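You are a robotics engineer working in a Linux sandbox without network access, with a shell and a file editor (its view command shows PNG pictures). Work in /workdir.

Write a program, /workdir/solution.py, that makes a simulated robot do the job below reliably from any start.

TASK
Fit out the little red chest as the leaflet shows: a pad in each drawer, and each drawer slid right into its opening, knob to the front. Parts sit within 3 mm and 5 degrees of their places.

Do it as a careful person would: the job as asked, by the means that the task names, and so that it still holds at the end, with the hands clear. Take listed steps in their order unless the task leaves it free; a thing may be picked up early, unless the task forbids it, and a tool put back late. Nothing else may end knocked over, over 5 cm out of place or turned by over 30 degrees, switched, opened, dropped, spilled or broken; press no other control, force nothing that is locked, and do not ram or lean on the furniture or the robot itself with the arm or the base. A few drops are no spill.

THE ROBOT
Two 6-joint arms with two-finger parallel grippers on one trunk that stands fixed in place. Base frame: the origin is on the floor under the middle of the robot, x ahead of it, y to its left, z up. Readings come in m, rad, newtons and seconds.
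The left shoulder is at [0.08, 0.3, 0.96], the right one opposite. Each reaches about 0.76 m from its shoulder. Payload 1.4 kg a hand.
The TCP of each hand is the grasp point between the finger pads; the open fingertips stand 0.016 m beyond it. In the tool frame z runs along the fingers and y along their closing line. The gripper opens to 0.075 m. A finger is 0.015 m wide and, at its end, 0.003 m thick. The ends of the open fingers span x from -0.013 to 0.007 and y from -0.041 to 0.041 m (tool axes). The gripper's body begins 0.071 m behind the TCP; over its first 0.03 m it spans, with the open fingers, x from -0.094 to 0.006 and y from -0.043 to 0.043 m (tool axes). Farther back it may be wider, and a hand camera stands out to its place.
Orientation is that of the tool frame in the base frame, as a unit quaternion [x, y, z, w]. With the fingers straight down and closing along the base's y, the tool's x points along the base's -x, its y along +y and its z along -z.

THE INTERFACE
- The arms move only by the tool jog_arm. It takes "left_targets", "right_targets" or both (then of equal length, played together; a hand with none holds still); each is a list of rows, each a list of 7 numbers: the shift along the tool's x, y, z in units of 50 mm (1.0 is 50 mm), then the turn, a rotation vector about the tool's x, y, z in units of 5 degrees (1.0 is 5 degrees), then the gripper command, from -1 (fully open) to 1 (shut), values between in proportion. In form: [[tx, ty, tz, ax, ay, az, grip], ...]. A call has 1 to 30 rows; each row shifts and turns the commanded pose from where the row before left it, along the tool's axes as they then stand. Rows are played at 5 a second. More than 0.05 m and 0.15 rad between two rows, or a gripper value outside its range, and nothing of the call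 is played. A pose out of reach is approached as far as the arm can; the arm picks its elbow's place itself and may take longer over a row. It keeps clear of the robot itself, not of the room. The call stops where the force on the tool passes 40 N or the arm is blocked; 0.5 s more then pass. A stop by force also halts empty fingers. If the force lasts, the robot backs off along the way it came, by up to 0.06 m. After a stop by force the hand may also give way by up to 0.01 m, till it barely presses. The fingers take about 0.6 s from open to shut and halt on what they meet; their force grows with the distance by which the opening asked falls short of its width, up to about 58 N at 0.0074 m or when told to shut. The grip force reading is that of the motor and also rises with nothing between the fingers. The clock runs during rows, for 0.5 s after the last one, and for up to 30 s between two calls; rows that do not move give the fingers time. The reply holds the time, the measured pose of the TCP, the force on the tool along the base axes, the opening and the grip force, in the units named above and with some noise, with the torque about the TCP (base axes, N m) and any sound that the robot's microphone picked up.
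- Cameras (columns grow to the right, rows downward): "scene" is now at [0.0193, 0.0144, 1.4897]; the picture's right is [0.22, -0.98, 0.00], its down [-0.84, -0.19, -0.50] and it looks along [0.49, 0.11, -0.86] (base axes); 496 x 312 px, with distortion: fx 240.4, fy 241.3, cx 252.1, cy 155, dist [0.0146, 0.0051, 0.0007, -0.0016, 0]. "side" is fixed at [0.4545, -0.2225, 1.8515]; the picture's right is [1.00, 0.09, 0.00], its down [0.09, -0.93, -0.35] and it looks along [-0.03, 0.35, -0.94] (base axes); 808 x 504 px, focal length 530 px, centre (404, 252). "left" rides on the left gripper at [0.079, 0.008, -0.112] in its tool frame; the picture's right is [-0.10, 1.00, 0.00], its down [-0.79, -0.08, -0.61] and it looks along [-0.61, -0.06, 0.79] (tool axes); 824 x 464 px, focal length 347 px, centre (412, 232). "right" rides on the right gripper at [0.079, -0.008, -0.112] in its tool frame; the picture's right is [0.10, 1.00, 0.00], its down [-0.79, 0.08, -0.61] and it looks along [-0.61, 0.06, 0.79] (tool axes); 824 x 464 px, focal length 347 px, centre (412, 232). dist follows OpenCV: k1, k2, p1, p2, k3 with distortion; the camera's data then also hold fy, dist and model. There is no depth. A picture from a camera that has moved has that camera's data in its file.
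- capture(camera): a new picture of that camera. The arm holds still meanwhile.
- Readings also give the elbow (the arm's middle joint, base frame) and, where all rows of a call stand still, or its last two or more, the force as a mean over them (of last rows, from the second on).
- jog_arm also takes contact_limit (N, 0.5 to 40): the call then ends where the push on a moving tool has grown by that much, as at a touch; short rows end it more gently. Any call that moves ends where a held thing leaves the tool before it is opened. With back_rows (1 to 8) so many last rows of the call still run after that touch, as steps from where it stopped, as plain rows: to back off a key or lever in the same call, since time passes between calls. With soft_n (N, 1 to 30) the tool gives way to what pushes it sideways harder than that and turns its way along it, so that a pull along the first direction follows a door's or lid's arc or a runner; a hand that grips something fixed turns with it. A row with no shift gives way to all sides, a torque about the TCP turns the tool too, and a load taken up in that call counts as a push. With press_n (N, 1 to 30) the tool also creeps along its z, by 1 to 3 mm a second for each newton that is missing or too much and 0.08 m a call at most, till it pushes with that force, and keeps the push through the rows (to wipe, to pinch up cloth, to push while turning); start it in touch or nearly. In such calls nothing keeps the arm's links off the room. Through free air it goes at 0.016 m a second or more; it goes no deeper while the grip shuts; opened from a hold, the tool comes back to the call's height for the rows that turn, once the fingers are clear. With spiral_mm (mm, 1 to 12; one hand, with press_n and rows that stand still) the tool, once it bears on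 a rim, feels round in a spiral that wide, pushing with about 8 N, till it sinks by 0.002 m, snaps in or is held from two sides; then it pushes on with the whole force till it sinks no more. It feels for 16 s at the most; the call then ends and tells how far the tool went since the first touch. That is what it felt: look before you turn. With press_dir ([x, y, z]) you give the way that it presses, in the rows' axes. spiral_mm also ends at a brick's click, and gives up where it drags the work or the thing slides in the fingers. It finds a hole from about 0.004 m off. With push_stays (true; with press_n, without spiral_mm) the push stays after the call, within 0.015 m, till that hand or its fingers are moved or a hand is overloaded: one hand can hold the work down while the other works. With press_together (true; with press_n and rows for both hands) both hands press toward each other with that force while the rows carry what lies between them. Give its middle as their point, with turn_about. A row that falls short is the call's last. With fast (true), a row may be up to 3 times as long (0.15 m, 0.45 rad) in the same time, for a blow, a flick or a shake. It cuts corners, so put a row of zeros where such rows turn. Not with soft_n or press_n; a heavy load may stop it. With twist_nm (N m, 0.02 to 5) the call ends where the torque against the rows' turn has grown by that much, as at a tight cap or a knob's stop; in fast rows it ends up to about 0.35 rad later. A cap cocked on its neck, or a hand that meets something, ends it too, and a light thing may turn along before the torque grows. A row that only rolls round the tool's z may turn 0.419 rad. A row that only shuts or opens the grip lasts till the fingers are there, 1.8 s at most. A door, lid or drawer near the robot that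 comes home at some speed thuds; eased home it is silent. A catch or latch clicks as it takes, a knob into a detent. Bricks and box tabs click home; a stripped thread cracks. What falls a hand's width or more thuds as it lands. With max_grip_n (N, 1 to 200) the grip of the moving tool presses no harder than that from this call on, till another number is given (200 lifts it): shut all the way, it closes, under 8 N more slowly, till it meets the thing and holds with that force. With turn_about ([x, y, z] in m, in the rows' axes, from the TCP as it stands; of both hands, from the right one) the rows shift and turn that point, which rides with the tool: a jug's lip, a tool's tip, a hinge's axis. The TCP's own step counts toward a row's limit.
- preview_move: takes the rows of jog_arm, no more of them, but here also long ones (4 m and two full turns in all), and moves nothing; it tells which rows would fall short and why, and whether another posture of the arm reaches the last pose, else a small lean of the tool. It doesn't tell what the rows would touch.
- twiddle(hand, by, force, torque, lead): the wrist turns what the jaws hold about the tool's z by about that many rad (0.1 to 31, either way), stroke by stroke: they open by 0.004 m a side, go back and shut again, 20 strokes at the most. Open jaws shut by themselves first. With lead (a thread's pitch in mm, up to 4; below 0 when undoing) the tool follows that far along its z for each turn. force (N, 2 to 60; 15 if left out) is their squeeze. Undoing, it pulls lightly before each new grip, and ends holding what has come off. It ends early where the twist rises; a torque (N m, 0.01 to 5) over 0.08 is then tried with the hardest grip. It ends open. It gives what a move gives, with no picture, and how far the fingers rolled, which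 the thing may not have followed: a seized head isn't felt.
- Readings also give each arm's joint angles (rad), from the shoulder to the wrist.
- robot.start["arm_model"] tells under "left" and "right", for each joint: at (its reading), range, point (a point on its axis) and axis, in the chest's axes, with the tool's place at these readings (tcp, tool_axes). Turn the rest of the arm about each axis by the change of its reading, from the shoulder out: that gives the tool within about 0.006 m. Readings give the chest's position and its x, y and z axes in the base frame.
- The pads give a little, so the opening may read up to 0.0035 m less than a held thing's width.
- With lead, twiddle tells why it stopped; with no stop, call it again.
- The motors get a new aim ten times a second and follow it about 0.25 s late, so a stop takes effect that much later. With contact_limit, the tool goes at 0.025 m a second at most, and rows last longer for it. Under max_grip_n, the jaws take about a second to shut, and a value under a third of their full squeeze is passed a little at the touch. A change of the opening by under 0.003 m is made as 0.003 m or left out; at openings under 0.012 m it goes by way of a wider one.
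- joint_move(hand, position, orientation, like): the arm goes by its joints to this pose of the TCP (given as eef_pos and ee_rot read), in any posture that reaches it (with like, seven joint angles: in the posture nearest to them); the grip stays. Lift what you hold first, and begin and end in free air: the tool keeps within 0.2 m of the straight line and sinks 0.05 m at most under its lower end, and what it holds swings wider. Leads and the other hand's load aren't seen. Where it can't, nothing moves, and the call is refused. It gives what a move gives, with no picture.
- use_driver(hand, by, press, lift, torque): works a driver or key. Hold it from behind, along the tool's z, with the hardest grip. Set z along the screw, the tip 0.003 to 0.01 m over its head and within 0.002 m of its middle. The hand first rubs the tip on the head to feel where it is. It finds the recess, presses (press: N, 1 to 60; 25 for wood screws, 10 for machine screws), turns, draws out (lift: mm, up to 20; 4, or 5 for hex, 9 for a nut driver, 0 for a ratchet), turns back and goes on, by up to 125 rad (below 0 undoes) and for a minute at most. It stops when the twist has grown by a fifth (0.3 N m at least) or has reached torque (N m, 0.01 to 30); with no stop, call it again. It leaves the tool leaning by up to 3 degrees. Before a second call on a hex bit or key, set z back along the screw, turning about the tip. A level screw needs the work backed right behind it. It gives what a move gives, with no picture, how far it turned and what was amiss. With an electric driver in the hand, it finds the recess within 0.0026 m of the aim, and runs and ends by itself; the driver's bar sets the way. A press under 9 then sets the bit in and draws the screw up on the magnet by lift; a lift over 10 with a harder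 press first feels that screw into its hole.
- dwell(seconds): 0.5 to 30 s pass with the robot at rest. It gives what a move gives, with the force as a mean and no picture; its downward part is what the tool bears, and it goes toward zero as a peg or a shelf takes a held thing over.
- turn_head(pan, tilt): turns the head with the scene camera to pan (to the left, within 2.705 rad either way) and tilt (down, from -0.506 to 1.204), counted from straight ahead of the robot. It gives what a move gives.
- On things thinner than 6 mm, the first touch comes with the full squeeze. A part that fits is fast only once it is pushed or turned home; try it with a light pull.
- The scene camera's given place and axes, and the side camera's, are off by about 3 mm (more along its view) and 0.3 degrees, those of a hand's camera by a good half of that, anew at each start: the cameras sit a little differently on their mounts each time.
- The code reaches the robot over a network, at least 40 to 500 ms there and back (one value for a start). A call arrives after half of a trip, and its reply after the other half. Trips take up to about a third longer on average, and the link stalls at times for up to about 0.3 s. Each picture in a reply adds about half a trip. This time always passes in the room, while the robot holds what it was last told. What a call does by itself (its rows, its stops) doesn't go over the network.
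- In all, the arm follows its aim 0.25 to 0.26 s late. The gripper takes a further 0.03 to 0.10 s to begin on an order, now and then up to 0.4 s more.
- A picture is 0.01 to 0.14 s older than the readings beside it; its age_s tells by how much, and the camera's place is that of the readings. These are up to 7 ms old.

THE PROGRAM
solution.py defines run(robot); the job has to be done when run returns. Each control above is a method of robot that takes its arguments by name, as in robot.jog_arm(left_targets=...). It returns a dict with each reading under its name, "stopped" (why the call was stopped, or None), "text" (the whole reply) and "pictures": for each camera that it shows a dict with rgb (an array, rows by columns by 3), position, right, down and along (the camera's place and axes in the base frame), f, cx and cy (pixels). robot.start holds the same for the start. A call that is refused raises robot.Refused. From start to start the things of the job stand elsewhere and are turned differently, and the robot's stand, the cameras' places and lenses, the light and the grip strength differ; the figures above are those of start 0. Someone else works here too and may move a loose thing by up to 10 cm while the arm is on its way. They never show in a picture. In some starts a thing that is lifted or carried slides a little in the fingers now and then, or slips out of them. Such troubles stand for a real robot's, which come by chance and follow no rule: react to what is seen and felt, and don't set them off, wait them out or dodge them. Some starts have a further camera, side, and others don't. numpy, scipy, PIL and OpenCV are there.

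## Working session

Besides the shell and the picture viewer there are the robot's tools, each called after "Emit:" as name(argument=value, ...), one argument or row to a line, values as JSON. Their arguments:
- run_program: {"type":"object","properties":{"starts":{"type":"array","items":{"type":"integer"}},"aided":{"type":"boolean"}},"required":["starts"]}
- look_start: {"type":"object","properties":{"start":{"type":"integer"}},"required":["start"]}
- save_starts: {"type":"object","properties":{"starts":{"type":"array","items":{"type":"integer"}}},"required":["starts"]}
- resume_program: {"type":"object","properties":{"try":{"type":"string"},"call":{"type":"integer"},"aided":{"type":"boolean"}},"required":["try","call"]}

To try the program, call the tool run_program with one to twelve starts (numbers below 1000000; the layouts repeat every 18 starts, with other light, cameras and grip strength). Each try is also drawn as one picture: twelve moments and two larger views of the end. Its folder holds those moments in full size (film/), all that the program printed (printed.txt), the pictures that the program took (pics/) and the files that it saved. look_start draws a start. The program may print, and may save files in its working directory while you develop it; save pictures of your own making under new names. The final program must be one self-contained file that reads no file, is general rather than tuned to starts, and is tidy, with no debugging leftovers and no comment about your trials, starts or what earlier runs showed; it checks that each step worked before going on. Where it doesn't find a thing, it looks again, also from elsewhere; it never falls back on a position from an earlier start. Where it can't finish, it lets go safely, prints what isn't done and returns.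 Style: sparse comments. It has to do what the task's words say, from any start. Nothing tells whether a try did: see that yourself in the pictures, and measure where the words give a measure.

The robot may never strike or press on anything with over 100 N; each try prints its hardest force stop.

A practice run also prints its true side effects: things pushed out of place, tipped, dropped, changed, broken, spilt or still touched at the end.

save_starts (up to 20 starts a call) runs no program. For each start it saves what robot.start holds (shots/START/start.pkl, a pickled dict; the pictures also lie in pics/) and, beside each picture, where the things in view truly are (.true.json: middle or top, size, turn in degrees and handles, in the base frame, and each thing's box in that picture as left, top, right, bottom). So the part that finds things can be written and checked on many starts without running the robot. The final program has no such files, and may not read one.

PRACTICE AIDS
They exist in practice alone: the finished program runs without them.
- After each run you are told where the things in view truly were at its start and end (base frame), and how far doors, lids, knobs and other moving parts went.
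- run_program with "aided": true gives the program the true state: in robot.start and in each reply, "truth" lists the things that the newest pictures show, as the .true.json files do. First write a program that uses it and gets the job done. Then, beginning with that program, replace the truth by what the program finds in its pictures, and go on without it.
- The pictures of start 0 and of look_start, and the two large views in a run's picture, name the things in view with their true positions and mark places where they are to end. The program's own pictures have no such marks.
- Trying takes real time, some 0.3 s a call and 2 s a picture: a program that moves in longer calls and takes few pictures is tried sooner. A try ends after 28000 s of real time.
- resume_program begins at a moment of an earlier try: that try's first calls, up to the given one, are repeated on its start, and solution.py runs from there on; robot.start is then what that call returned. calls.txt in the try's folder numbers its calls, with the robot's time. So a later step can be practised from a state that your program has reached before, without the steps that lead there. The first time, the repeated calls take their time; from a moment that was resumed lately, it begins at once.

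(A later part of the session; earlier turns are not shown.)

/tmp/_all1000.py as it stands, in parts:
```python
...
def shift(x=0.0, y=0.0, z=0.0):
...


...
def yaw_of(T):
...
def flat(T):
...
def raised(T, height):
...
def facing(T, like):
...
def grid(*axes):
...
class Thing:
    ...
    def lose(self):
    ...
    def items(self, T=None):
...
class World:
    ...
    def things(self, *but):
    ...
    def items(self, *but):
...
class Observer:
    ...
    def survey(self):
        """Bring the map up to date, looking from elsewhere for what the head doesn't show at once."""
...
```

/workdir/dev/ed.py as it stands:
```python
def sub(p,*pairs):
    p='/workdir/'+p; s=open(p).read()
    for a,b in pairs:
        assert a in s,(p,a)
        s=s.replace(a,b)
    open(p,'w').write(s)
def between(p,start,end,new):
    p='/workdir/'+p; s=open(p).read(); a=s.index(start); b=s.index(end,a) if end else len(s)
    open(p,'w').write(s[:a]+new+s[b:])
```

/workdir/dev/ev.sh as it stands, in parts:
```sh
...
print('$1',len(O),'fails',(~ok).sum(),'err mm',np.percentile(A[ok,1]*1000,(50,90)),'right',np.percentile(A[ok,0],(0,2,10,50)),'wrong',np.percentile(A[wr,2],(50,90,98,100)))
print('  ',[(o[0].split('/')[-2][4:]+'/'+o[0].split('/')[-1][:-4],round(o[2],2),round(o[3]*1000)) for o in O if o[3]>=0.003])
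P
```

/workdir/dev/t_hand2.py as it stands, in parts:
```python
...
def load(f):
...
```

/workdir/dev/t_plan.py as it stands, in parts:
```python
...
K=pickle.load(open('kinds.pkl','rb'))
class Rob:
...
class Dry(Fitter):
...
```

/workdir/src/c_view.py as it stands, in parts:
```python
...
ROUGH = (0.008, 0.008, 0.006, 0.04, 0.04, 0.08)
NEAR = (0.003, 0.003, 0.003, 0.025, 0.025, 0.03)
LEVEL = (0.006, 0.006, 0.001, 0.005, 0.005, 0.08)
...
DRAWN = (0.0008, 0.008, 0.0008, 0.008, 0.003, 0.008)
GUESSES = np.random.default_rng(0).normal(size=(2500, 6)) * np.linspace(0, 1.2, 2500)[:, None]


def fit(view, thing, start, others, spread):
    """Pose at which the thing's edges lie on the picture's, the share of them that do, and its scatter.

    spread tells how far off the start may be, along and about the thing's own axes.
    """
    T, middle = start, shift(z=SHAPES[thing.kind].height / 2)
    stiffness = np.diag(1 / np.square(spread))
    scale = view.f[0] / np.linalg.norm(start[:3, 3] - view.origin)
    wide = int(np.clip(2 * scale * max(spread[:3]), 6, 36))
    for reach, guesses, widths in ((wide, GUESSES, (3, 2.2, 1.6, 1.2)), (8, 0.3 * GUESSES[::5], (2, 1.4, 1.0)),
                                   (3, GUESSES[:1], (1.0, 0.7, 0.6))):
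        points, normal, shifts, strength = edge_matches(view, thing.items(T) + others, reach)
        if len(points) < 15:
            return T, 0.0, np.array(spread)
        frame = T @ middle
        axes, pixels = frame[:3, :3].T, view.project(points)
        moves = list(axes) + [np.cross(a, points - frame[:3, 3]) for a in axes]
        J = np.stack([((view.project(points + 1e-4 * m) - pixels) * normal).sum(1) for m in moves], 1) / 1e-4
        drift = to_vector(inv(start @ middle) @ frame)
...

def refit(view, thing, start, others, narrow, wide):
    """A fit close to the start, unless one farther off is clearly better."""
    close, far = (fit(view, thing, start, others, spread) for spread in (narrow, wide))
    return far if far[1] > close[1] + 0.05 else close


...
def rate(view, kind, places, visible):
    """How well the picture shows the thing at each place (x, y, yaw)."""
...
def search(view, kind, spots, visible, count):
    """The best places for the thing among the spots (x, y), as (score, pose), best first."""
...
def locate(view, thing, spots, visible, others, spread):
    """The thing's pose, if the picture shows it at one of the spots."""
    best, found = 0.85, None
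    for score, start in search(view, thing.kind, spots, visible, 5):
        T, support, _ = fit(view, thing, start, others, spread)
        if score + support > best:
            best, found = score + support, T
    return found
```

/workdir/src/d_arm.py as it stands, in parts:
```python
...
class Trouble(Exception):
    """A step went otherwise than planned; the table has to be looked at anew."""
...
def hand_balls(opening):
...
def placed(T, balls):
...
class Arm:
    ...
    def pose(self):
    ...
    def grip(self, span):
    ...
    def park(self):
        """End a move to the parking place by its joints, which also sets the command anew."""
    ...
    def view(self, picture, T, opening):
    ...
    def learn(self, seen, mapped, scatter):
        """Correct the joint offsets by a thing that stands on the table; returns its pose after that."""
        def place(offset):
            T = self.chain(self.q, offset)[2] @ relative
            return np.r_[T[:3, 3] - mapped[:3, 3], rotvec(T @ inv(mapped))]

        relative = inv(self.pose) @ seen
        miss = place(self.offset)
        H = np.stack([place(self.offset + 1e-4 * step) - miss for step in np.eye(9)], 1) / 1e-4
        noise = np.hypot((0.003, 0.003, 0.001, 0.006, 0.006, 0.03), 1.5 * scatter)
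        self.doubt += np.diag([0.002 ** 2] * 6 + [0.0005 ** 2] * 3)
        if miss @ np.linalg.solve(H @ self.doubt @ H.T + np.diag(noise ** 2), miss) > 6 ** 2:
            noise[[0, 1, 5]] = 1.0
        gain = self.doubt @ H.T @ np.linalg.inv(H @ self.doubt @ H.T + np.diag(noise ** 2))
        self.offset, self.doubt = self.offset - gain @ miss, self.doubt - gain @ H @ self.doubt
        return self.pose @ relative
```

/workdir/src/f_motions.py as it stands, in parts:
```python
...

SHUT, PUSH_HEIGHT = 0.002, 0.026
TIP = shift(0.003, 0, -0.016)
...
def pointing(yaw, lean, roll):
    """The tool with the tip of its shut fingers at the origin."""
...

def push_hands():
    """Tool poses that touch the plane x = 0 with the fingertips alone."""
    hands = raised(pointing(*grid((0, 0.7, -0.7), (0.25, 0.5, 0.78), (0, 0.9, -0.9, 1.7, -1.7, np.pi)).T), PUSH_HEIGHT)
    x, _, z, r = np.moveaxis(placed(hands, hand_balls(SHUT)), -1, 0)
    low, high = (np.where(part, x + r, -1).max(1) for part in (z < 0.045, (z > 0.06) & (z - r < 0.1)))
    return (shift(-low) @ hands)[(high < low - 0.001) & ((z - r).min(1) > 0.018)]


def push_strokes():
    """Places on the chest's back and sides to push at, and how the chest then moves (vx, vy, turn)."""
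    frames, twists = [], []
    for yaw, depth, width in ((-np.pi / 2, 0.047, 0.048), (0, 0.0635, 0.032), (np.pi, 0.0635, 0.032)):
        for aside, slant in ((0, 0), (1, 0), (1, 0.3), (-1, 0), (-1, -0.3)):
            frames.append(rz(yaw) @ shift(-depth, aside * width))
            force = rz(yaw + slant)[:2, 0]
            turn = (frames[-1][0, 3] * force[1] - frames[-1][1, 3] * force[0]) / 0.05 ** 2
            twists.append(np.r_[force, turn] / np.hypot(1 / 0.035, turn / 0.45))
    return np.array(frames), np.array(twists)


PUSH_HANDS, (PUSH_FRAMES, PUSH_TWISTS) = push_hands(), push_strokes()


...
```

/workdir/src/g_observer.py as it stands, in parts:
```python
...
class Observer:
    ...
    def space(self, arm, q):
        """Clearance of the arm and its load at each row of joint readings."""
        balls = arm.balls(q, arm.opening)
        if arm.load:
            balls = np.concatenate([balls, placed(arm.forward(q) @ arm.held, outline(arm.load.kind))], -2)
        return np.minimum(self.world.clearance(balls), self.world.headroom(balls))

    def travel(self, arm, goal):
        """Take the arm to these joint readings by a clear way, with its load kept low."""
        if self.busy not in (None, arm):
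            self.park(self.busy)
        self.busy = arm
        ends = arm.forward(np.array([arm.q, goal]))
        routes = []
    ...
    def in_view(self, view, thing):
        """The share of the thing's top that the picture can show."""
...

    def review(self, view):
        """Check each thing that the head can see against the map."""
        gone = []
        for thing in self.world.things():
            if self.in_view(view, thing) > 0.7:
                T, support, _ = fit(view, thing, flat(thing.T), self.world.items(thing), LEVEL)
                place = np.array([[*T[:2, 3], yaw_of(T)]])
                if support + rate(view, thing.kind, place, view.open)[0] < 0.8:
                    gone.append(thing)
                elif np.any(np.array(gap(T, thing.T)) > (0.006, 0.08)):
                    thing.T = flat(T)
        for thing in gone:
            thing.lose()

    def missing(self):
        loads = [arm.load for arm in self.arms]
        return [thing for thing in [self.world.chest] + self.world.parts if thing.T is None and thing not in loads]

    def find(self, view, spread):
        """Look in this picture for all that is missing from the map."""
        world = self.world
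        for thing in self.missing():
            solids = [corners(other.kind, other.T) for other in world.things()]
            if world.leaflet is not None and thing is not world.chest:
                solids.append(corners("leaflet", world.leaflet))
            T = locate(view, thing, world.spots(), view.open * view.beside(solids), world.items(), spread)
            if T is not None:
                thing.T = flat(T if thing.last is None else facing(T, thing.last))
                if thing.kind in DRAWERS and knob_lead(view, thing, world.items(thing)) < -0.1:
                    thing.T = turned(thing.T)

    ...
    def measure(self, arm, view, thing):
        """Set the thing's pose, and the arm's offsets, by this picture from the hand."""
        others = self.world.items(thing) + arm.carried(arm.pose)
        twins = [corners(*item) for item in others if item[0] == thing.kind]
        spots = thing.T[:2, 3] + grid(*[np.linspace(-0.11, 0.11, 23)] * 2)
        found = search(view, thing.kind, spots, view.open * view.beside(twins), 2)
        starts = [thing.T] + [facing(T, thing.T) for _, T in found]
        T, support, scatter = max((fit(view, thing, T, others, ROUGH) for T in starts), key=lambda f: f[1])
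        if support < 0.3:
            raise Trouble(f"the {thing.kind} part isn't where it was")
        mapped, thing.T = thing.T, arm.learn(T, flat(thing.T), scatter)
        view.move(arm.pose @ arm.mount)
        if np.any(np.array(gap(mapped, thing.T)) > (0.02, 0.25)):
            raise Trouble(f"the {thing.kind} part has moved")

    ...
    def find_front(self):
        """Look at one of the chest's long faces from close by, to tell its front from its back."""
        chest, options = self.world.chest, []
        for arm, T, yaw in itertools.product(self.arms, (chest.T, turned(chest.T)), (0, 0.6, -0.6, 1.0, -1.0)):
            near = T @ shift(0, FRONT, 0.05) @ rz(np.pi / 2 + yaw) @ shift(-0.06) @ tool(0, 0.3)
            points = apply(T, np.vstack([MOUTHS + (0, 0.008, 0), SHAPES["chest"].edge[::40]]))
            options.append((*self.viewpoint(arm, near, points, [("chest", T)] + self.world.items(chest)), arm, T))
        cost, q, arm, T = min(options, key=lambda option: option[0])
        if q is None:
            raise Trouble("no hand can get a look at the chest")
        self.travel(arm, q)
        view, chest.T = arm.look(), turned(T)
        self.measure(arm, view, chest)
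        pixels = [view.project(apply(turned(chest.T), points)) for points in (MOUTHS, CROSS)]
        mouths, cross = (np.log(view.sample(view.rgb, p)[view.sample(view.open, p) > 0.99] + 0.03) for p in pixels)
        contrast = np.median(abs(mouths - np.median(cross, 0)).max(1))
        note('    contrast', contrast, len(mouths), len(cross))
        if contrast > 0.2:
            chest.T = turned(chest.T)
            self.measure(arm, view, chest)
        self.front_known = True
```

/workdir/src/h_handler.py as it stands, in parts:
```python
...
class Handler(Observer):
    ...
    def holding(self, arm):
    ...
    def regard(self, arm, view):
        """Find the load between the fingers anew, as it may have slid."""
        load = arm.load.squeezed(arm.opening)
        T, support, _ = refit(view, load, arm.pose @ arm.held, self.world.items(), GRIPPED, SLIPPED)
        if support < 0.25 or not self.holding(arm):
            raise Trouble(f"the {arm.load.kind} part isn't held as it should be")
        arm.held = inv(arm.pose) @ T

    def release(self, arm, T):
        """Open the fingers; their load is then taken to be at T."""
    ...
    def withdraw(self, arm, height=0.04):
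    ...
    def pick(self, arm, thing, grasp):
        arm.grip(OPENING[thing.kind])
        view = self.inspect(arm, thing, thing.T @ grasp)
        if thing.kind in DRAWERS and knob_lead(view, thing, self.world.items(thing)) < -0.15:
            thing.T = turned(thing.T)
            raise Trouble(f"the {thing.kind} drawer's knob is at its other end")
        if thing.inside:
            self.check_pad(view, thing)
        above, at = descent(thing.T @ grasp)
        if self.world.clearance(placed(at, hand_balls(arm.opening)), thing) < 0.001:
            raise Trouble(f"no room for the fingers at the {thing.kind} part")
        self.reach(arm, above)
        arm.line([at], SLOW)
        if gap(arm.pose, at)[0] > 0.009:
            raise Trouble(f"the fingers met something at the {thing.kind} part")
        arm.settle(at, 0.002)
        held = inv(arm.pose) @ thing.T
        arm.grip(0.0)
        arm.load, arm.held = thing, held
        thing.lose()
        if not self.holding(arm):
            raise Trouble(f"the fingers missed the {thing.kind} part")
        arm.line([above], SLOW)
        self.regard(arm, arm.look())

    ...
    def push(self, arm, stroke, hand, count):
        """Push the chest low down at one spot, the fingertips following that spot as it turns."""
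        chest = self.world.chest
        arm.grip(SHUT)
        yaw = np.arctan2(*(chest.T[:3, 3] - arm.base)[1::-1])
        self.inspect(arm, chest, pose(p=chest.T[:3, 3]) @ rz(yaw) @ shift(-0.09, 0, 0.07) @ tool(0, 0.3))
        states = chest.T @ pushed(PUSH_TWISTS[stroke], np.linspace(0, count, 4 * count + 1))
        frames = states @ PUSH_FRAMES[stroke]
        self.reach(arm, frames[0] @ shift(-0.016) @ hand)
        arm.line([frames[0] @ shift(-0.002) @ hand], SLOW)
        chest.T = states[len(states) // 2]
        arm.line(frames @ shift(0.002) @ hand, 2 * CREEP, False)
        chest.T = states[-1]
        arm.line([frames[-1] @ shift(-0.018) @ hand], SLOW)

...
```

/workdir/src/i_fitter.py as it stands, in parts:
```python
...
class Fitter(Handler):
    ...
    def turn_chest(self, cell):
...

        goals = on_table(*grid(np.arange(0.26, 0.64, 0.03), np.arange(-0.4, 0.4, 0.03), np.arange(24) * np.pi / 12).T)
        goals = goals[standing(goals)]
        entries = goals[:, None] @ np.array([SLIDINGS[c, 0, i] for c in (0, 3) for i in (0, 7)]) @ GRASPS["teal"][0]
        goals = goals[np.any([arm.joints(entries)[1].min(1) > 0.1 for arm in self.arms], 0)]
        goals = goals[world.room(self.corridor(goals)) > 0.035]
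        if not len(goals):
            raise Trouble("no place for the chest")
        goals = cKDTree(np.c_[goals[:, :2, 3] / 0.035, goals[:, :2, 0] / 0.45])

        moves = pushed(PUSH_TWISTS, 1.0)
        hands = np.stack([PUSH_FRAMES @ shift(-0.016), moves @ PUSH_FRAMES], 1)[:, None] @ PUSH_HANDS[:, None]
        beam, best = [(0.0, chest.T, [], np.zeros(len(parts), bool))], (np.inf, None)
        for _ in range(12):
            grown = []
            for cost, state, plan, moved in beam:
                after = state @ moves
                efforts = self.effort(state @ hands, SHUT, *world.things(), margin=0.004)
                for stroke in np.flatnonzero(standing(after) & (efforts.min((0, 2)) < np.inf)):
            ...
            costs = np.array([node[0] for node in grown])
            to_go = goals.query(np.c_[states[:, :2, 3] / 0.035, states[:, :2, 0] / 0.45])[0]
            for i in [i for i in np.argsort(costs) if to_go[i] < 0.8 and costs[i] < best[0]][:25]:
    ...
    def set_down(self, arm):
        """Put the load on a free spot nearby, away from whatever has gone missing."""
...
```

View /workdir/dev/a.png

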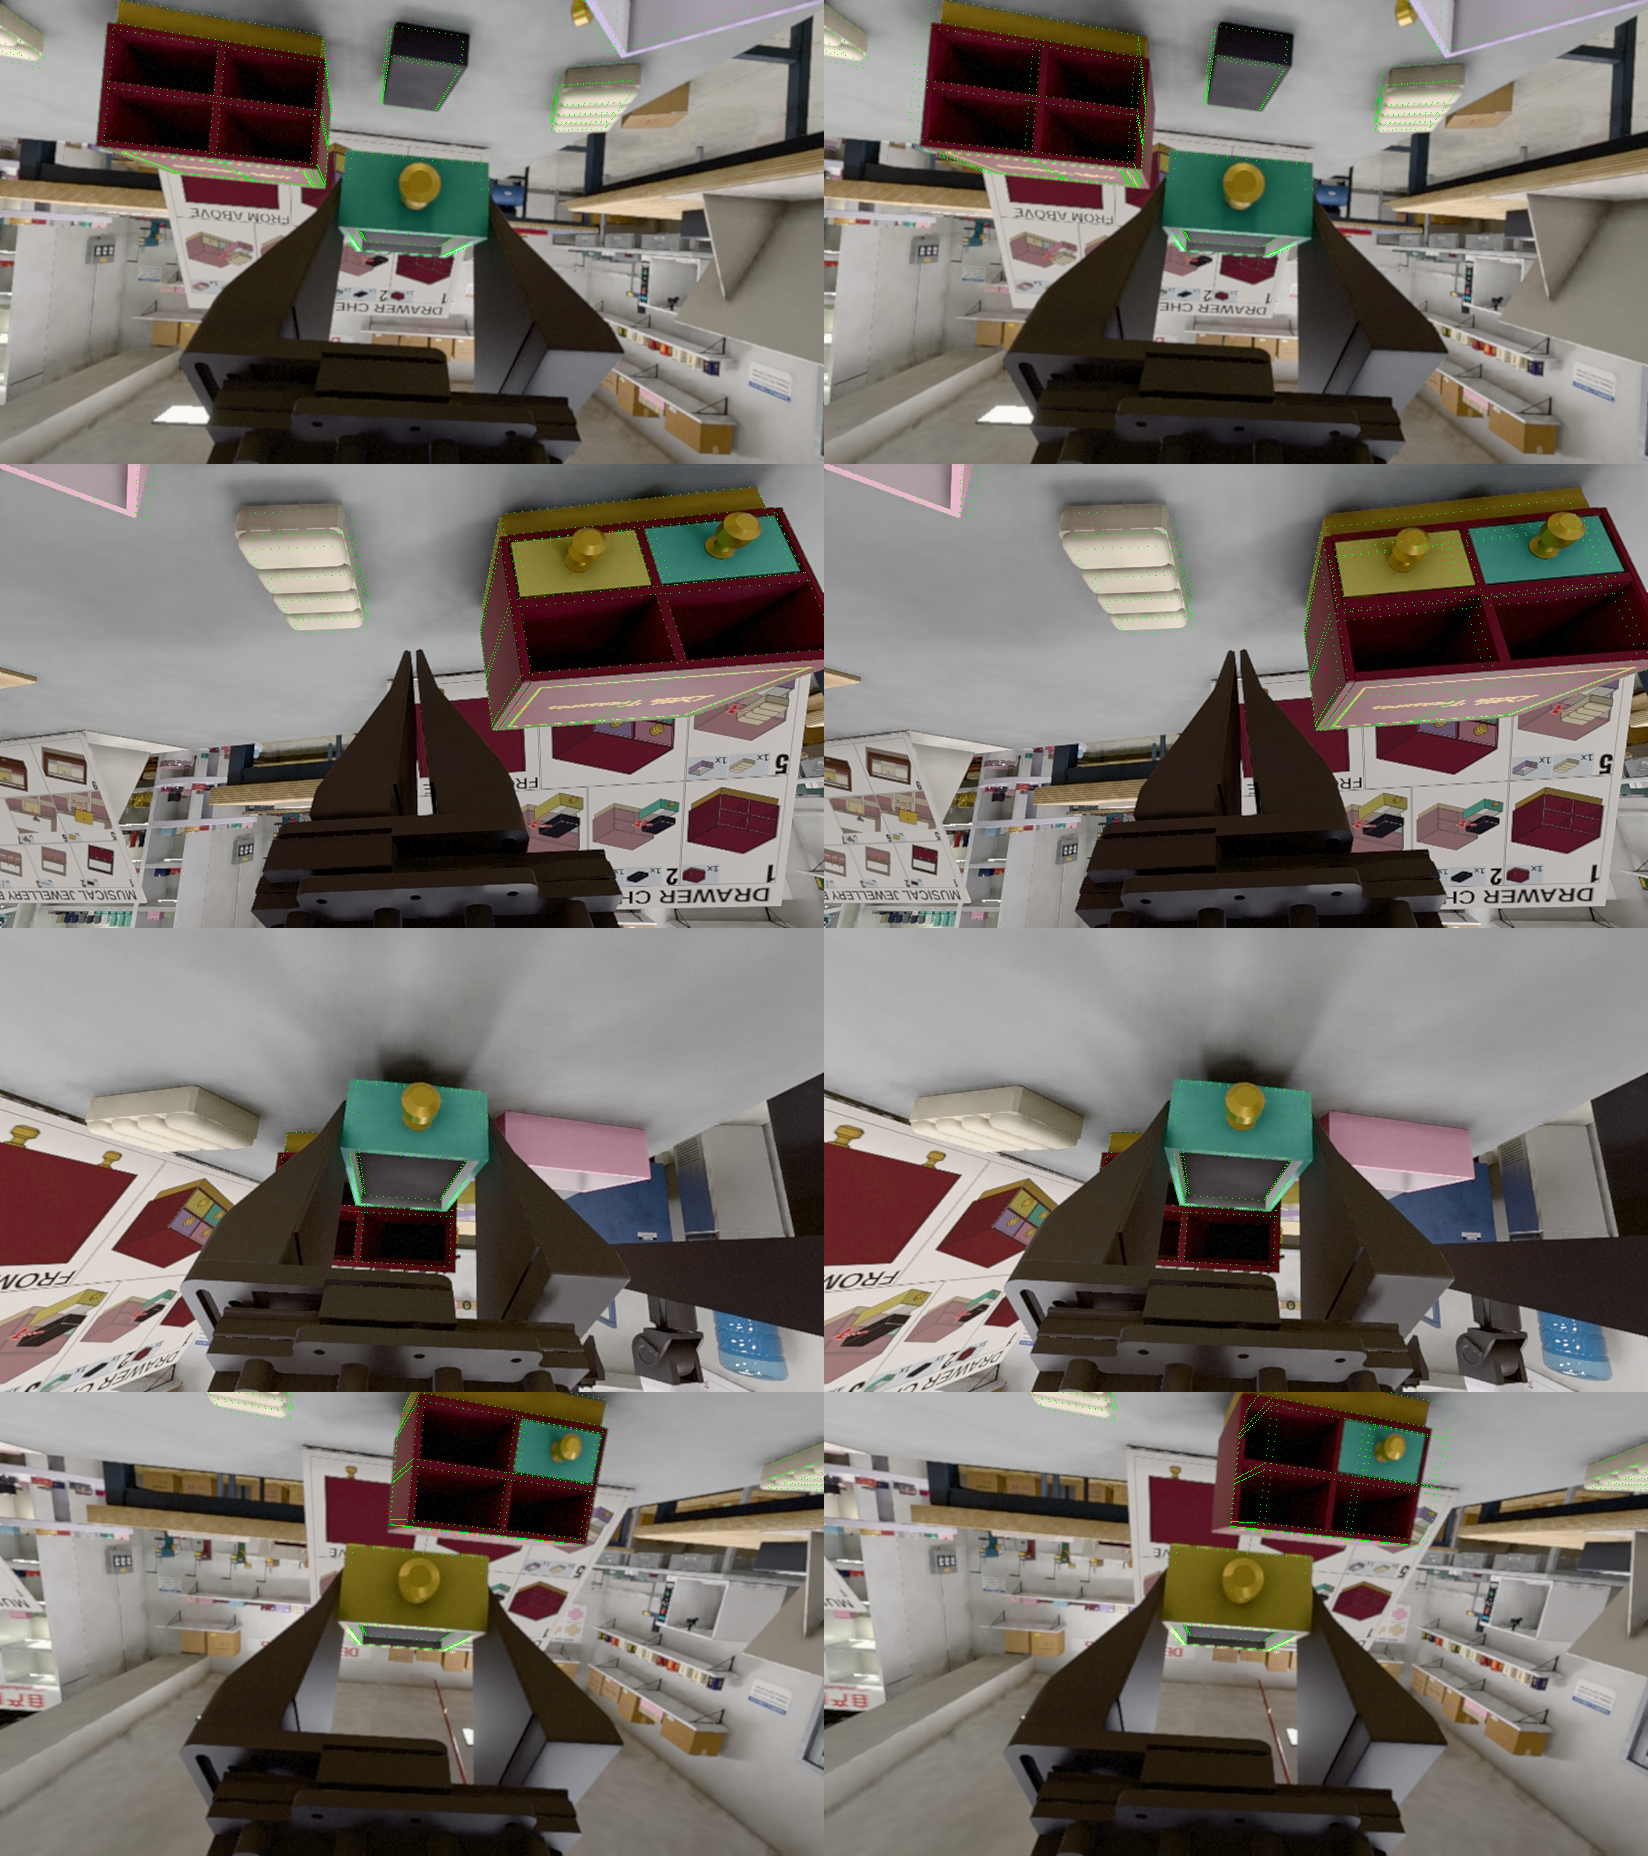

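```bash
cd /workdir/dev; python - <<'E'
from ed import *
sub('src/c_view.py',('''np.linspace(0, 1.2, 2500)[:, None]
''','''np.linspace(0, 1.2, 2500)[:, None]
SCANS = np.vstack([np.kron(np.linspace(-2.7, 2.7, 37)[:, None], np.eye(6)), 0.4 * GUESSES[::5]])
'''),('''    for reach, guesses, widths in ((wide, GUESSES, (3, 2.2, 1.6, 1.2)), (8, 0.3 * GUESSES[::5], (2, 1.4, 1.0)),
                                   (3, GUESSES[:1], (1.0, 0.7, 0.6))):''','''    for reach, guesses, widths in ((wide, GUESSES, (3, 2.2, 1.6, 1.2)), (wide, SCANS, (2.5, 1.8, 1.2)),
                                   (8, 0.3 * GUESSES[::5], (2, 1.4, 1.0)), (3, GUESSES[:1], (1.0, 0.7, 0.6))):'''),
('wide = int(np.clip(2 * scale * max(spread[:3]), 6, 36))','wide = int(np.clip(2.5 * scale * max(spread[:3]), 6, 45))'))
E
sed -i 's/round(o\[2\],2)/round(float(o[2]),2)/' ev.sh; time bash ev.sh scan
```

```text
scan 232 fails 15 err mm [0.23 1.09] right [0.   0.47 0.62 0.76] wrong [0.12 0.37 0.47 0.66]
   [('start13/f0215_yellow', 0.65, 7), ('start13/f0341_purple', 0.82, 12), ('start16/f0487_chest', 0.53, 8), ('start14/f0144_chest', 0.82, 5), ('start14/f0215_chest', 0.78, 4), ('start13/f0187_chest', 0.57, 6), ('start13/f0245_teal', 0.0, 8), ('start13/f0291_chest', 0.54, 4), ('start16/f0148_chest', 0.81, 3), ('start16/f0263_chest', 0.64, 6), ('start16/f0303_sqcream', 0.46, 3), ('start14/f0102_chest', 0.82, 3), ('start14/f0298_black', 0.35, 4), ('start7/shot07_chest', 0.73, 7), ('start9/shot07_brooch', 0.87, 3)]
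real	0m23.212s
user	0m43.096s
sys	0m0.352s
```

```bash
cd /workdir/dev; python t_show.py start13/f0215_yellow start13/f0341_purple start16/f0487_chest start16/f0263_chest start14/f0298_black; python - <<'E'
import cv2
a=cv2.imread('a.png'); cv2.imwrite('a.png',cv2.resize(a,None,fx=0.8,fy=0.8,interpolation=cv2.INTER_AREA))
E
```

```text
s/017_start13/f0215_yellow.pkl 0.44 0.65 start -1.5 2.0 -8.3 / 3.0 1.0 -0.4 | end -0.1 -7.1 0.2 / -3.1 0.2 -0.7 | scatter [0.12 0.83 0.22 0.25 0.47 0.34]
s/017_start13/f0341_purple.pkl 0.82 0.82 start -3.4 7.6 2.5 / -1.4 1.5 -6.6 | end -2.1 11.0 5.7 / 2.2 -0.4 0.9 | scatter [0.22 0.28 0.16 0.14 0.38 0.39]
ns/017_start16/f0487_chest.pkl 0.31 0.53 start -0.2 4.5 -0.8 / 1.0 -1.7 -2.5 | end 0.3 -1.1 -4.3 / -5.0 -0.3 -2.2 | scatter [1.23 1.77 0.15 0.25 0.17 1.47]
ns/017_start16/f0263_chest.pkl 0.64 0.64 start -5.1 3.1 3.5 / 1.1 2.1 0.0 | end 0.6 1.8 -3.4 / -3.1 0.4 0.7 | scatter [0.77 1.14 0.27 0.28 0.27 1.19]
ns/018_start14/f0298_black.pkl 0.40 0.35 start 4.9 -4.8 -2.9 / -2.4 -3.0 -7.1 | end 1.3 -3.2 -2.2 / -2.9 -1.7 -1.2 | scatter [0.54 5.25 1.26 0.66 1.64 0.76]
```

View /workdir/dev/a.png

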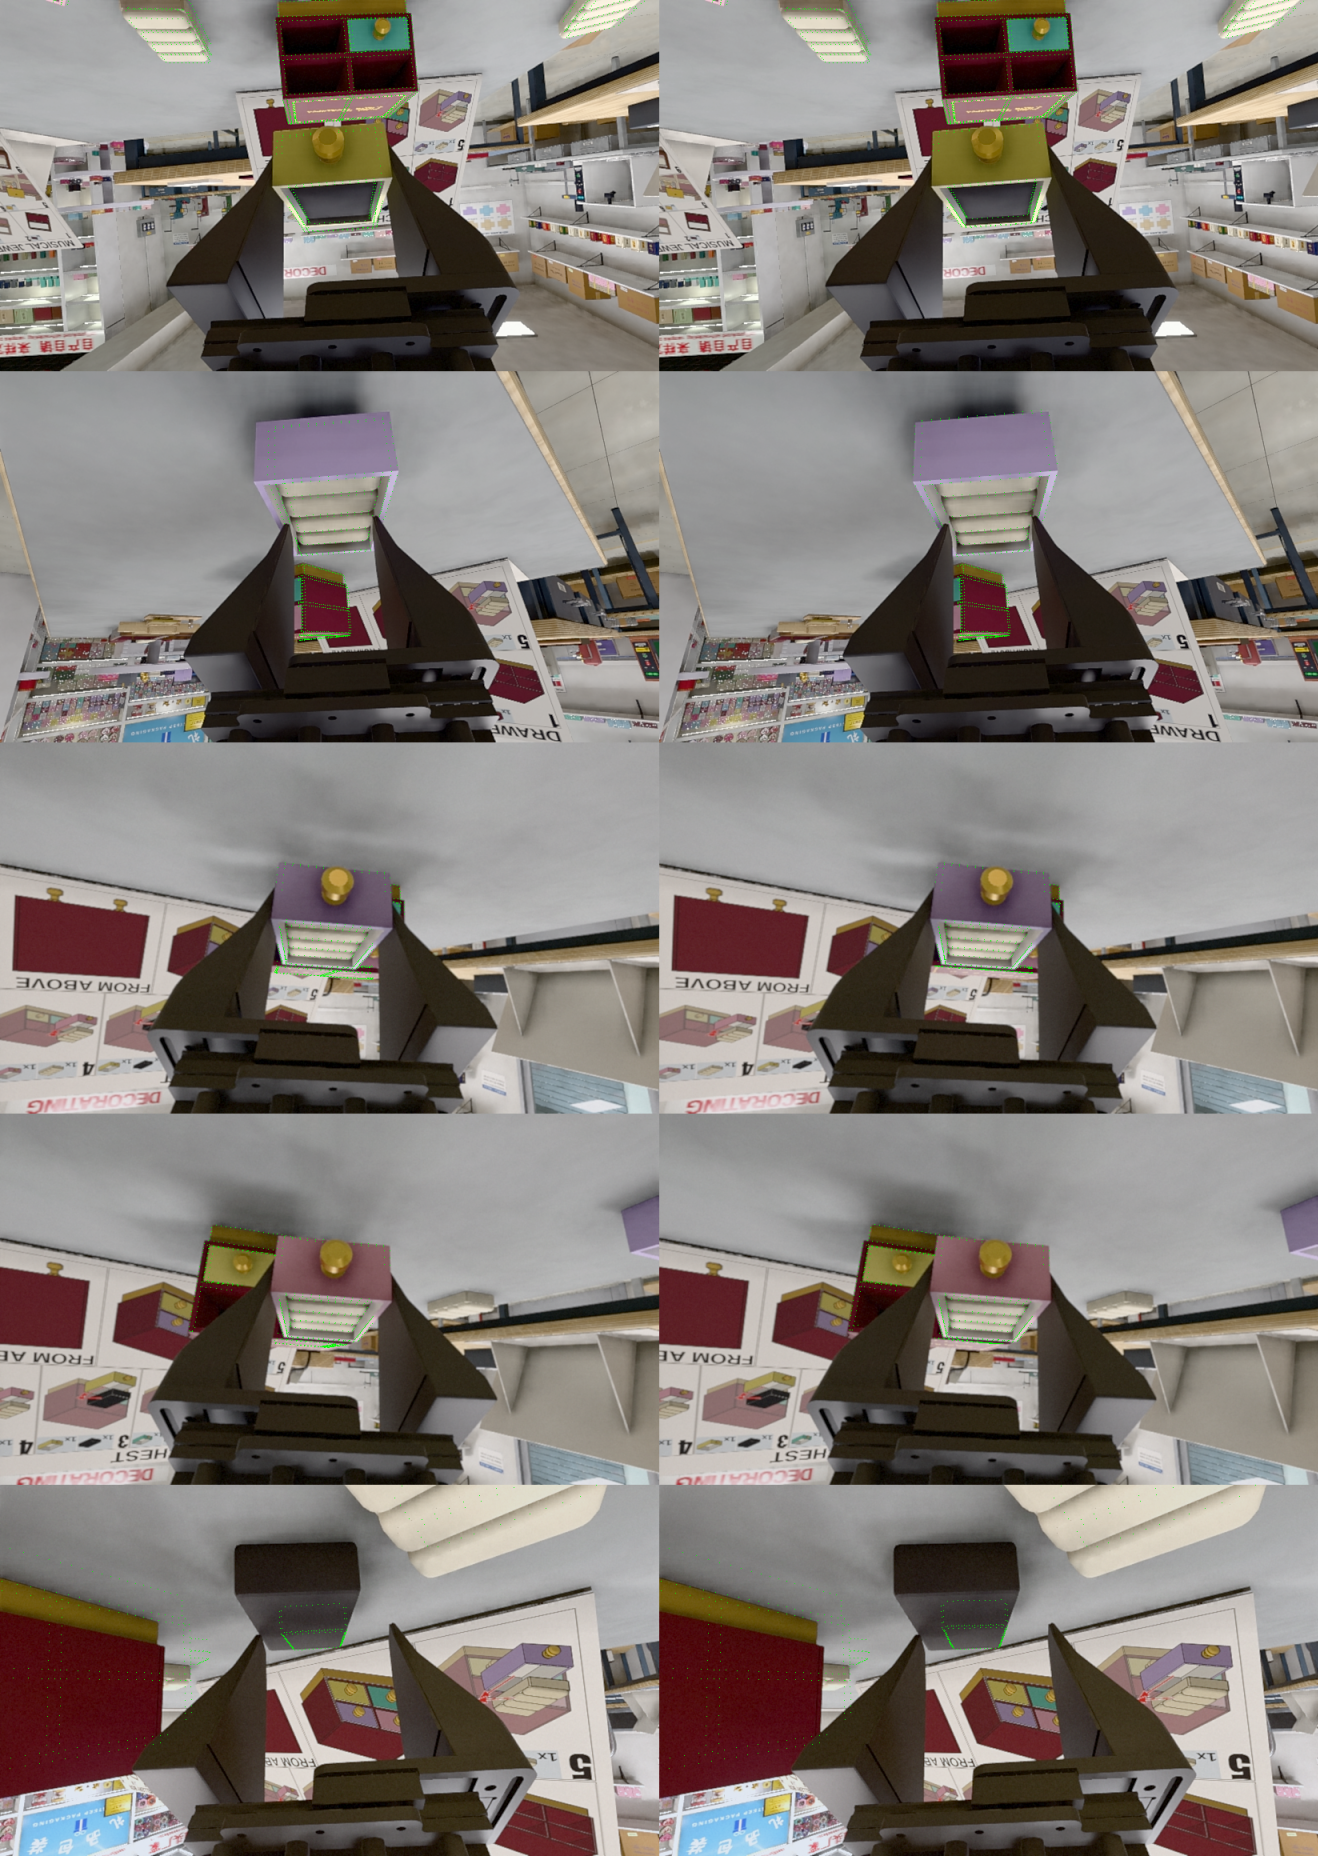

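```bash
cd /workdir/dev
grep -E "push|survey.*chest|measure.*chest|!!" ../runs/018_start7/log.txt | cut -c1-170 | head -40; grep -E "push|survey.*chest|!!" ../runs/018_start14/log.txt | cut -c1-170 | head -20
```

```text
    survey 6 chest None > (509,-61,93) | chest(507,-64,93 z45)
    measure 8 chest [0.69 0.69 0.26] (509,-61,93) > (509,-62,93) | chest(507,-64,93 z45)
  44 push right (509,-62,93) stroke 7 x2 hand 6 > (510,-25,49)
    measure 47 chest [0.74 0.74 0.07] (509,-62,93) > (508,-61,93) | chest(507,-64,93 z45)
    survey 56 chest (509,-24,49) > (516,-19,68) | chest(513,-20,70 z45)
  56 push right (516,-19,68) stroke 7 x2 hand 1 > (532,15,25)
    measure 59 chest [0.74 0.74 0.29] (516,-19,68) > (515,-18,69) | chest(513,-20,70 z45)
    survey 69 chest (531,16,26) > (541,37,55) | chest(539,36,63 z45)
  69 push left (541,37,55) stroke 7 x2 hand 22 > (565,66,12)
    measure 74 chest [0.74 0.74 0.15] (541,37,55) > (540,35,58) | chest(539,36,63 z45)
    survey 85 chest (562,65,14) > (566,67,46) | chest(563,65,49 z45)
  85 push left (566,67,46) stroke 7 x1 hand 19 > (578,82,24)
    measure 90 chest [0.66 0.66 0.49] (566,67,46) > (565,67,45) | chest(563,65,49 z45)
    survey 99 chest (577,82,23) > (589,87,33) | chest(586,85,33 z45)
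  99 push left (589,87,33) stroke 7 x1 hand 6 > (603,99,12)
    measure 103 chest [0.58 0.58 0.37] (589,87,33) > (588,87,30) | chest(586,85,33 z45)
    survey 111 chest (603,98,9) > (612,104,18) | chest(611,100,19 z45)
    survey 6 chest None > (519,-70,-3) | chest(515,-66,-1 z45)
   !! find_front the chest part has moved
    survey 13 chest (459,-83,179) > (469,-82,177) | chest(466,-81,-3 z45)
   !! find_front the chest part has moved
    survey 19 chest (443,-125,86) > (469,-82,-3) | chest(466,-81,-3 z45)
   !! fill the black part isn't held as it should be
   !! slide the teal part isn't held as it should be
   !! slide the teal part isn't held as it should be
    survey 188 chest (466,-74,-6) > (467,-80,-5) | chest(463,-79,-5 z45)
   !! pick the black part isn't where it was
   !! pick the black part isn't where it was
   !! pick the black part isn't where it was
   !! pick the black part isn't where it was
   !! pick the black part isn't where it was
   !! pick the black part has moved
   !! pick the black part isn't where it was
   !! pick the black part has moved
   !! pick the black part isn't where it was
   !! pick the black part has moved
   !! pick the black part has moved
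```

```bash
cd /workdir/dev; cat > t_head.py <<'E'
# head-camera search on all layouts with the current scoring: errors and the scores of right and wrong places
from t_plan import *
import lib
rec=[]
def locate(view, thing, spots, visible, others, spread):
    r=[(score,)+fit(view, thing, start, others, spread)[:2] for score,start in search(view, thing.kind, spots, visible, 5)]
    rec.append((thing.kind,r)); r=[x for x in r if x[0]+x[2]>0.85]
    return max(r,key=lambda x:x[0]+x[2])[1] if r else None
lib.locate=locate
G={};B={}
for n in range(int(sys.argv[1]),18,2):
    rec.clear(); f=Dry(Rob(n))
    try: f.survey()
    except Trouble as e: print(n,e)
    for k,r in rec:
        for sc,T,su in r:
            e=min((gap(x[1],facing(T,x[1])) for x in K[n] if x[0]==k),key=lambda g:g[0])
            (G if e[0]<0.015 and e[1]<0.2 else B).setdefault(k,[]).append((sc,su,sc+su))
    for t in f.world.things():
        e=min((gap(x[1],facing(t.T,x[1])) for x in K[n] if x[0]==t.kind),key=lambda g:g[0])
        if e[0]>0.012 or e[1]>0.1: print(n,t.kind,'err',e)
for k in G: print(k,'right min',np.min(G[k],0),'wrong max',np.max(B.get(k,[(0,0,0)]),0))
E
export OMP_NUM_THREADS=1; python t_head.py 0 > /tmp/h0 & python t_head.py 1 > /tmp/h1; wait; cat /tmp/h0 /tmp/h1
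```

```text
chest right min [0.68 0.65 1.42] wrong max [0.9  0.58 1.41]
teal right min [0.48 0.28 0.88] wrong max [0.79 0.43 1.14]
yellow right min [0.61 0.47 1.11] wrong max [0.72 0.41 1.02]
pink right min [0.38 0.49 0.87] wrong max [0.78 0.39 1.14]
purple right min [0.42 0.39 0.9 ] wrong max [0.77 0.37 1.13]
black right min [0.77 0.62 1.45] wrong max [0.98 0.59 1.43]
cream right min [0.77 0.58 1.37] wrong max [0.86 0.73 1.5 ]
chest right min [0.66 0.71 1.45] wrong max [0.94 0.57 1.39]
teal right min [0.41 0.41 0.87] wrong max [0.78 0.4  1.14]
yellow right min [0.64 0.5  1.22] wrong max [0.73 0.6  1.16]
pink right min [0.48 0.46 0.95] wrong max [0.68 0.33 1.01]
purple right min [0.46 0.36 0.96] wrong max [0.82 0.36 1.17]
black right min [0.74 0.8  1.54] wrong max [0.97 0.48 1.36]
cream right min [0.67 0.7  1.42] wrong max [0.8  0.73 1.44]
```

```bash
cd /workdir/dev; python - <<'E'
from ed import *
between('src/f_motions.py','def push_hands','PUSH_HANDS, (','''def push_hands():
    """Tool poses that touch the plane x = 0 with the fingertips alone."""
    styles = grid((0, 0.6, -0.6, 1.15, -1.15), (0.3, 0.55, 0.85), (0, 0.8, -0.8, 1.6, -1.6, 2.4, -2.4, np.pi))
    hands = raised(pointing(*styles.T), PUSH_HEIGHT)
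    x, _, z, r = np.moveaxis(placed(hands, hand_balls(SHUT)), -1, 0)
    low, high = (np.where(part, x + r, -1).max(1) for part in (z < 0.04, (z > 0.06) & (z - r < 0.103)))
    return (shift(-low) @ hands)[(high < low - 0.005) & ((z - r).min(1) > 0.018)]


def push_strokes():
    """Places on the chest's back and sides to push at, and how the chest then moves (vx, vy, turn)."""
    frames, twists = [], []
    for yaw, depth, width in ((-np.pi / 2, 0.047, 0.05), (0, 0.0635, 0.034), (np.pi, 0.0635, 0.034)):
        for aside, slant in ((0, 0), (1, 0), (1, 0.45), (-1, 0), (-1, -0.45)):
            frames.append(rz(yaw) @ shift(-depth, aside * width))
            force = rz(yaw + slant)[:2, 0]
            turn = (frames[-1][0, 3] * force[1] - frames[-1][1, 3] * force[0]) / FOOT_RADIUS ** 2
            twists.append(np.r_[force, turn] / np.hypot(1 / PUSH_STEP[0], turn / PUSH_STEP[1]))
    return np.array(frames), np.array(twists)


''')
sub('src/f_motions.py',('SHUT, PUSH_HEIGHT = 0.002, 0.026','SHUT = 0.002\nPUSH_HEIGHT, PUSH_STEP, FOOT_RADIUS = 0.026, (0.04, 0.6), 0.076'))
sub('src/h_handler.py',('frames @ shift(0.002) @ hand','frames @ shift(0.004) @ hand'))
sub('src/c_view.py',('''def refit(view, thing, start, others, narrow, wide):
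    """A fit close to the start, unless one farther off is clearly better."""
    close, far = (fit(view, thing, start, others, spread) for spread in (narrow, wide))
    return far if far[1] > close[1] + 0.05 else close''','''def refit(view, thing, start, others, narrow, wide):
    """A fit close to the start, unless one farther off is clearly better."""
    close = fit(view, thing, start, others, narrow)
    far = fit(view, thing, close[0], others, wide)
    return far if far[1] > max(close[1] + 0.07, 0.4) else close'''),
('''    for score, start in search(view, thing.kind, spots, visible, 5):
        T, support, _ = fit(view, thing, start, others, spread)
''','''    for score, start in search(view, thing.kind, spots, visible, 5):
        T, support, _ = fit(view, thing, start if thing.last is None else facing(start, thing.last), others, spread)
'''))
sub('src/d_arm.py',('''        if miss @ np.linalg.solve(H @ self.doubt @ H.T + np.diag(noise ** 2), miss) > 6 ** 2:
            noise[[0, 1, 5]] = 1.0
''','''        for shifted in ([0, 1, 5], [2, 3, 4]):
            if miss @ np.linalg.solve(H @ self.doubt @ H.T + np.diag(noise ** 2), miss) > 5.5 ** 2:
                noise[shifted] = 1.0
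'''))
between('src/g_observer.py','    def review(self','    def missing(','''    def review(self, view):
        """Take off the map what the head should see but doesn't."""
        gone = []
        for thing in self.world.things():
            if self.in_view(view, thing) > 0.7:
                T, support, _ = fit(view, thing, flat(thing.T), self.world.items(thing), LEVEL)
                score = rate(view, thing.kind, np.array([[*T[:2, 3], yaw_of(T)]]), view.open)[0]
                if support + score < 1.1 or np.any(np.array(gap(T, thing.T)) > (0.006, 0.07)):
                    gone.append(thing)
        for thing in gone:
            thing.lose()

''')
sub('src/g_observer.py',('''                thing.T = flat(T if thing.last is None else facing(T, thing.last))
''','''                thing.T = flat(T)
                if thing is world.chest and thing.last is not None and gap(T, thing.last)[1] > 0.9:
                    self.front_known = False
'''),('''        starts = [thing.T] + [facing(T, thing.T) for _, T in found]
        T, support, scatter = max((fit(view, thing, T, others, ROUGH) for T in starts), key=lambda f: f[1])
        if support < 0.3:
''','''        starts = [thing.T] + [facing(T, thing.T) for _, T in found]
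        starts += [pose(thing.T[:3, :3], T[:3, 3]) for T in starts[1:2] if gap(T, thing.T)[1] > 0.15]
        T, support, scatter = max((fit(view, thing, T, others, ROUGH) for T in starts), key=lambda f: f[1])
        if support < 0.65:
            T, support, scatter = refit(view, thing, T, others, NEAR, ROUGH)
        if support < 0.45:
            thing.lose()
'''),('contrast > 0.2','contrast > 0.5'))
sub('src/h_handler.py',('if support < 0.25 or not self.holding(arm)','if support < 0.28 or not self.holding(arm)'),('''        if support < 0.3:
            raise Trouble("the chest isn't where it was")''','''        if support < 0.22:
            raise Trouble("the chest isn't where it was")'''),
('''        if not self.holding(arm):
            raise Trouble(f"the fingers missed''','''        if not self.holding(arm):
            self.release(arm, thing.last)
            self.withdraw(arm)
            raise Trouble(f"the fingers missed'''),
('''        if not self.holding(arm):
            raise Trouble(f"the {arm.load.kind} part has slipped out")''','''        if arm.opening < SHUT:
            raise Trouble(f"the {arm.load.kind} part has slipped out")'''))
sub('src/i_fitter.py',('''        if arm.load:
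            self.withdraw(arm, 0.02)
        if arm.load and self.holding(arm):
            self.set_down(arm)
        elif arm.load:
            arm.load = None
        self.park(arm)''','''        if arm.load:
            arm.grip(0.0)
            if arm.opening < SHUT:
                arm.load = None
        if arm.load:
            self.withdraw(arm, 0.02)
            self.set_down(arm)
        if self.missing() or self.setbacks > 1:
            self.withdraw(arm, max(TABLE + 0.14 - arm.pose[2, 3], 0.02))
        self.park(arm)'''),
('goals[:, :2, 3] / 0.035, goals[:, :2, 0] / 0.45]','goals[:, :2, 3] / 0.035, goals[:, :2, 0] / 0.35]'),
('states[:, :2, 3] / 0.035, states[:, :2, 0] / 0.45]','states[:, :2, 3] / 0.035, states[:, :2, 0] / 0.35]'),
('for _ in range(12):','for _ in range(18):'))
E
python - <<'E'
from lib import *
print(len(PUSH_HANDS)); print(PUSH_TWISTS*(1000,1000,57))
E
time bash plans.sh 0
```

```text
24
[[  0.   -40.     0.  ]
 [  0.   -34.64 -17.09]
 [ 13.88 -28.74 -20.62]
 [  0.   -34.64  17.09]
 [-13.88 -28.74  20.62]
 [ 40.     0.    -0.  ]
 [ 37.24   0.   -12.49]
 [ 29.89  14.44 -19.08]
 [ 37.24   0.    12.49]
 [ 29.89 -14.44  19.08]
 [-40.     0.     0.  ]
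 [-37.24   0.   -12.49]
 [-29.89 -14.44 -19.08]
 [-37.24   0.    12.49]
 [-29.89  14.44  19.08]]
16
1 FAIL 3s 4 r:fill !no way to push the chest round !no way to push the chest round !no way to push the chest round
6 FAIL 4s 6 r:fill l:black>(37,5,-38) r:PUSH3x1>(54,11,173) !no way to push the chest round !no way to push the chest round !no way to push the chest round
0:19 1:4 2:11 3:18 4:16 5:25 6:6 7:15 8:13 9:15 10:16 11:11 12:17 13:10 14:10 15:12 16:13 17:15 
real	1m44.356s
user	3m6.568s
sys	0m2.890s
```

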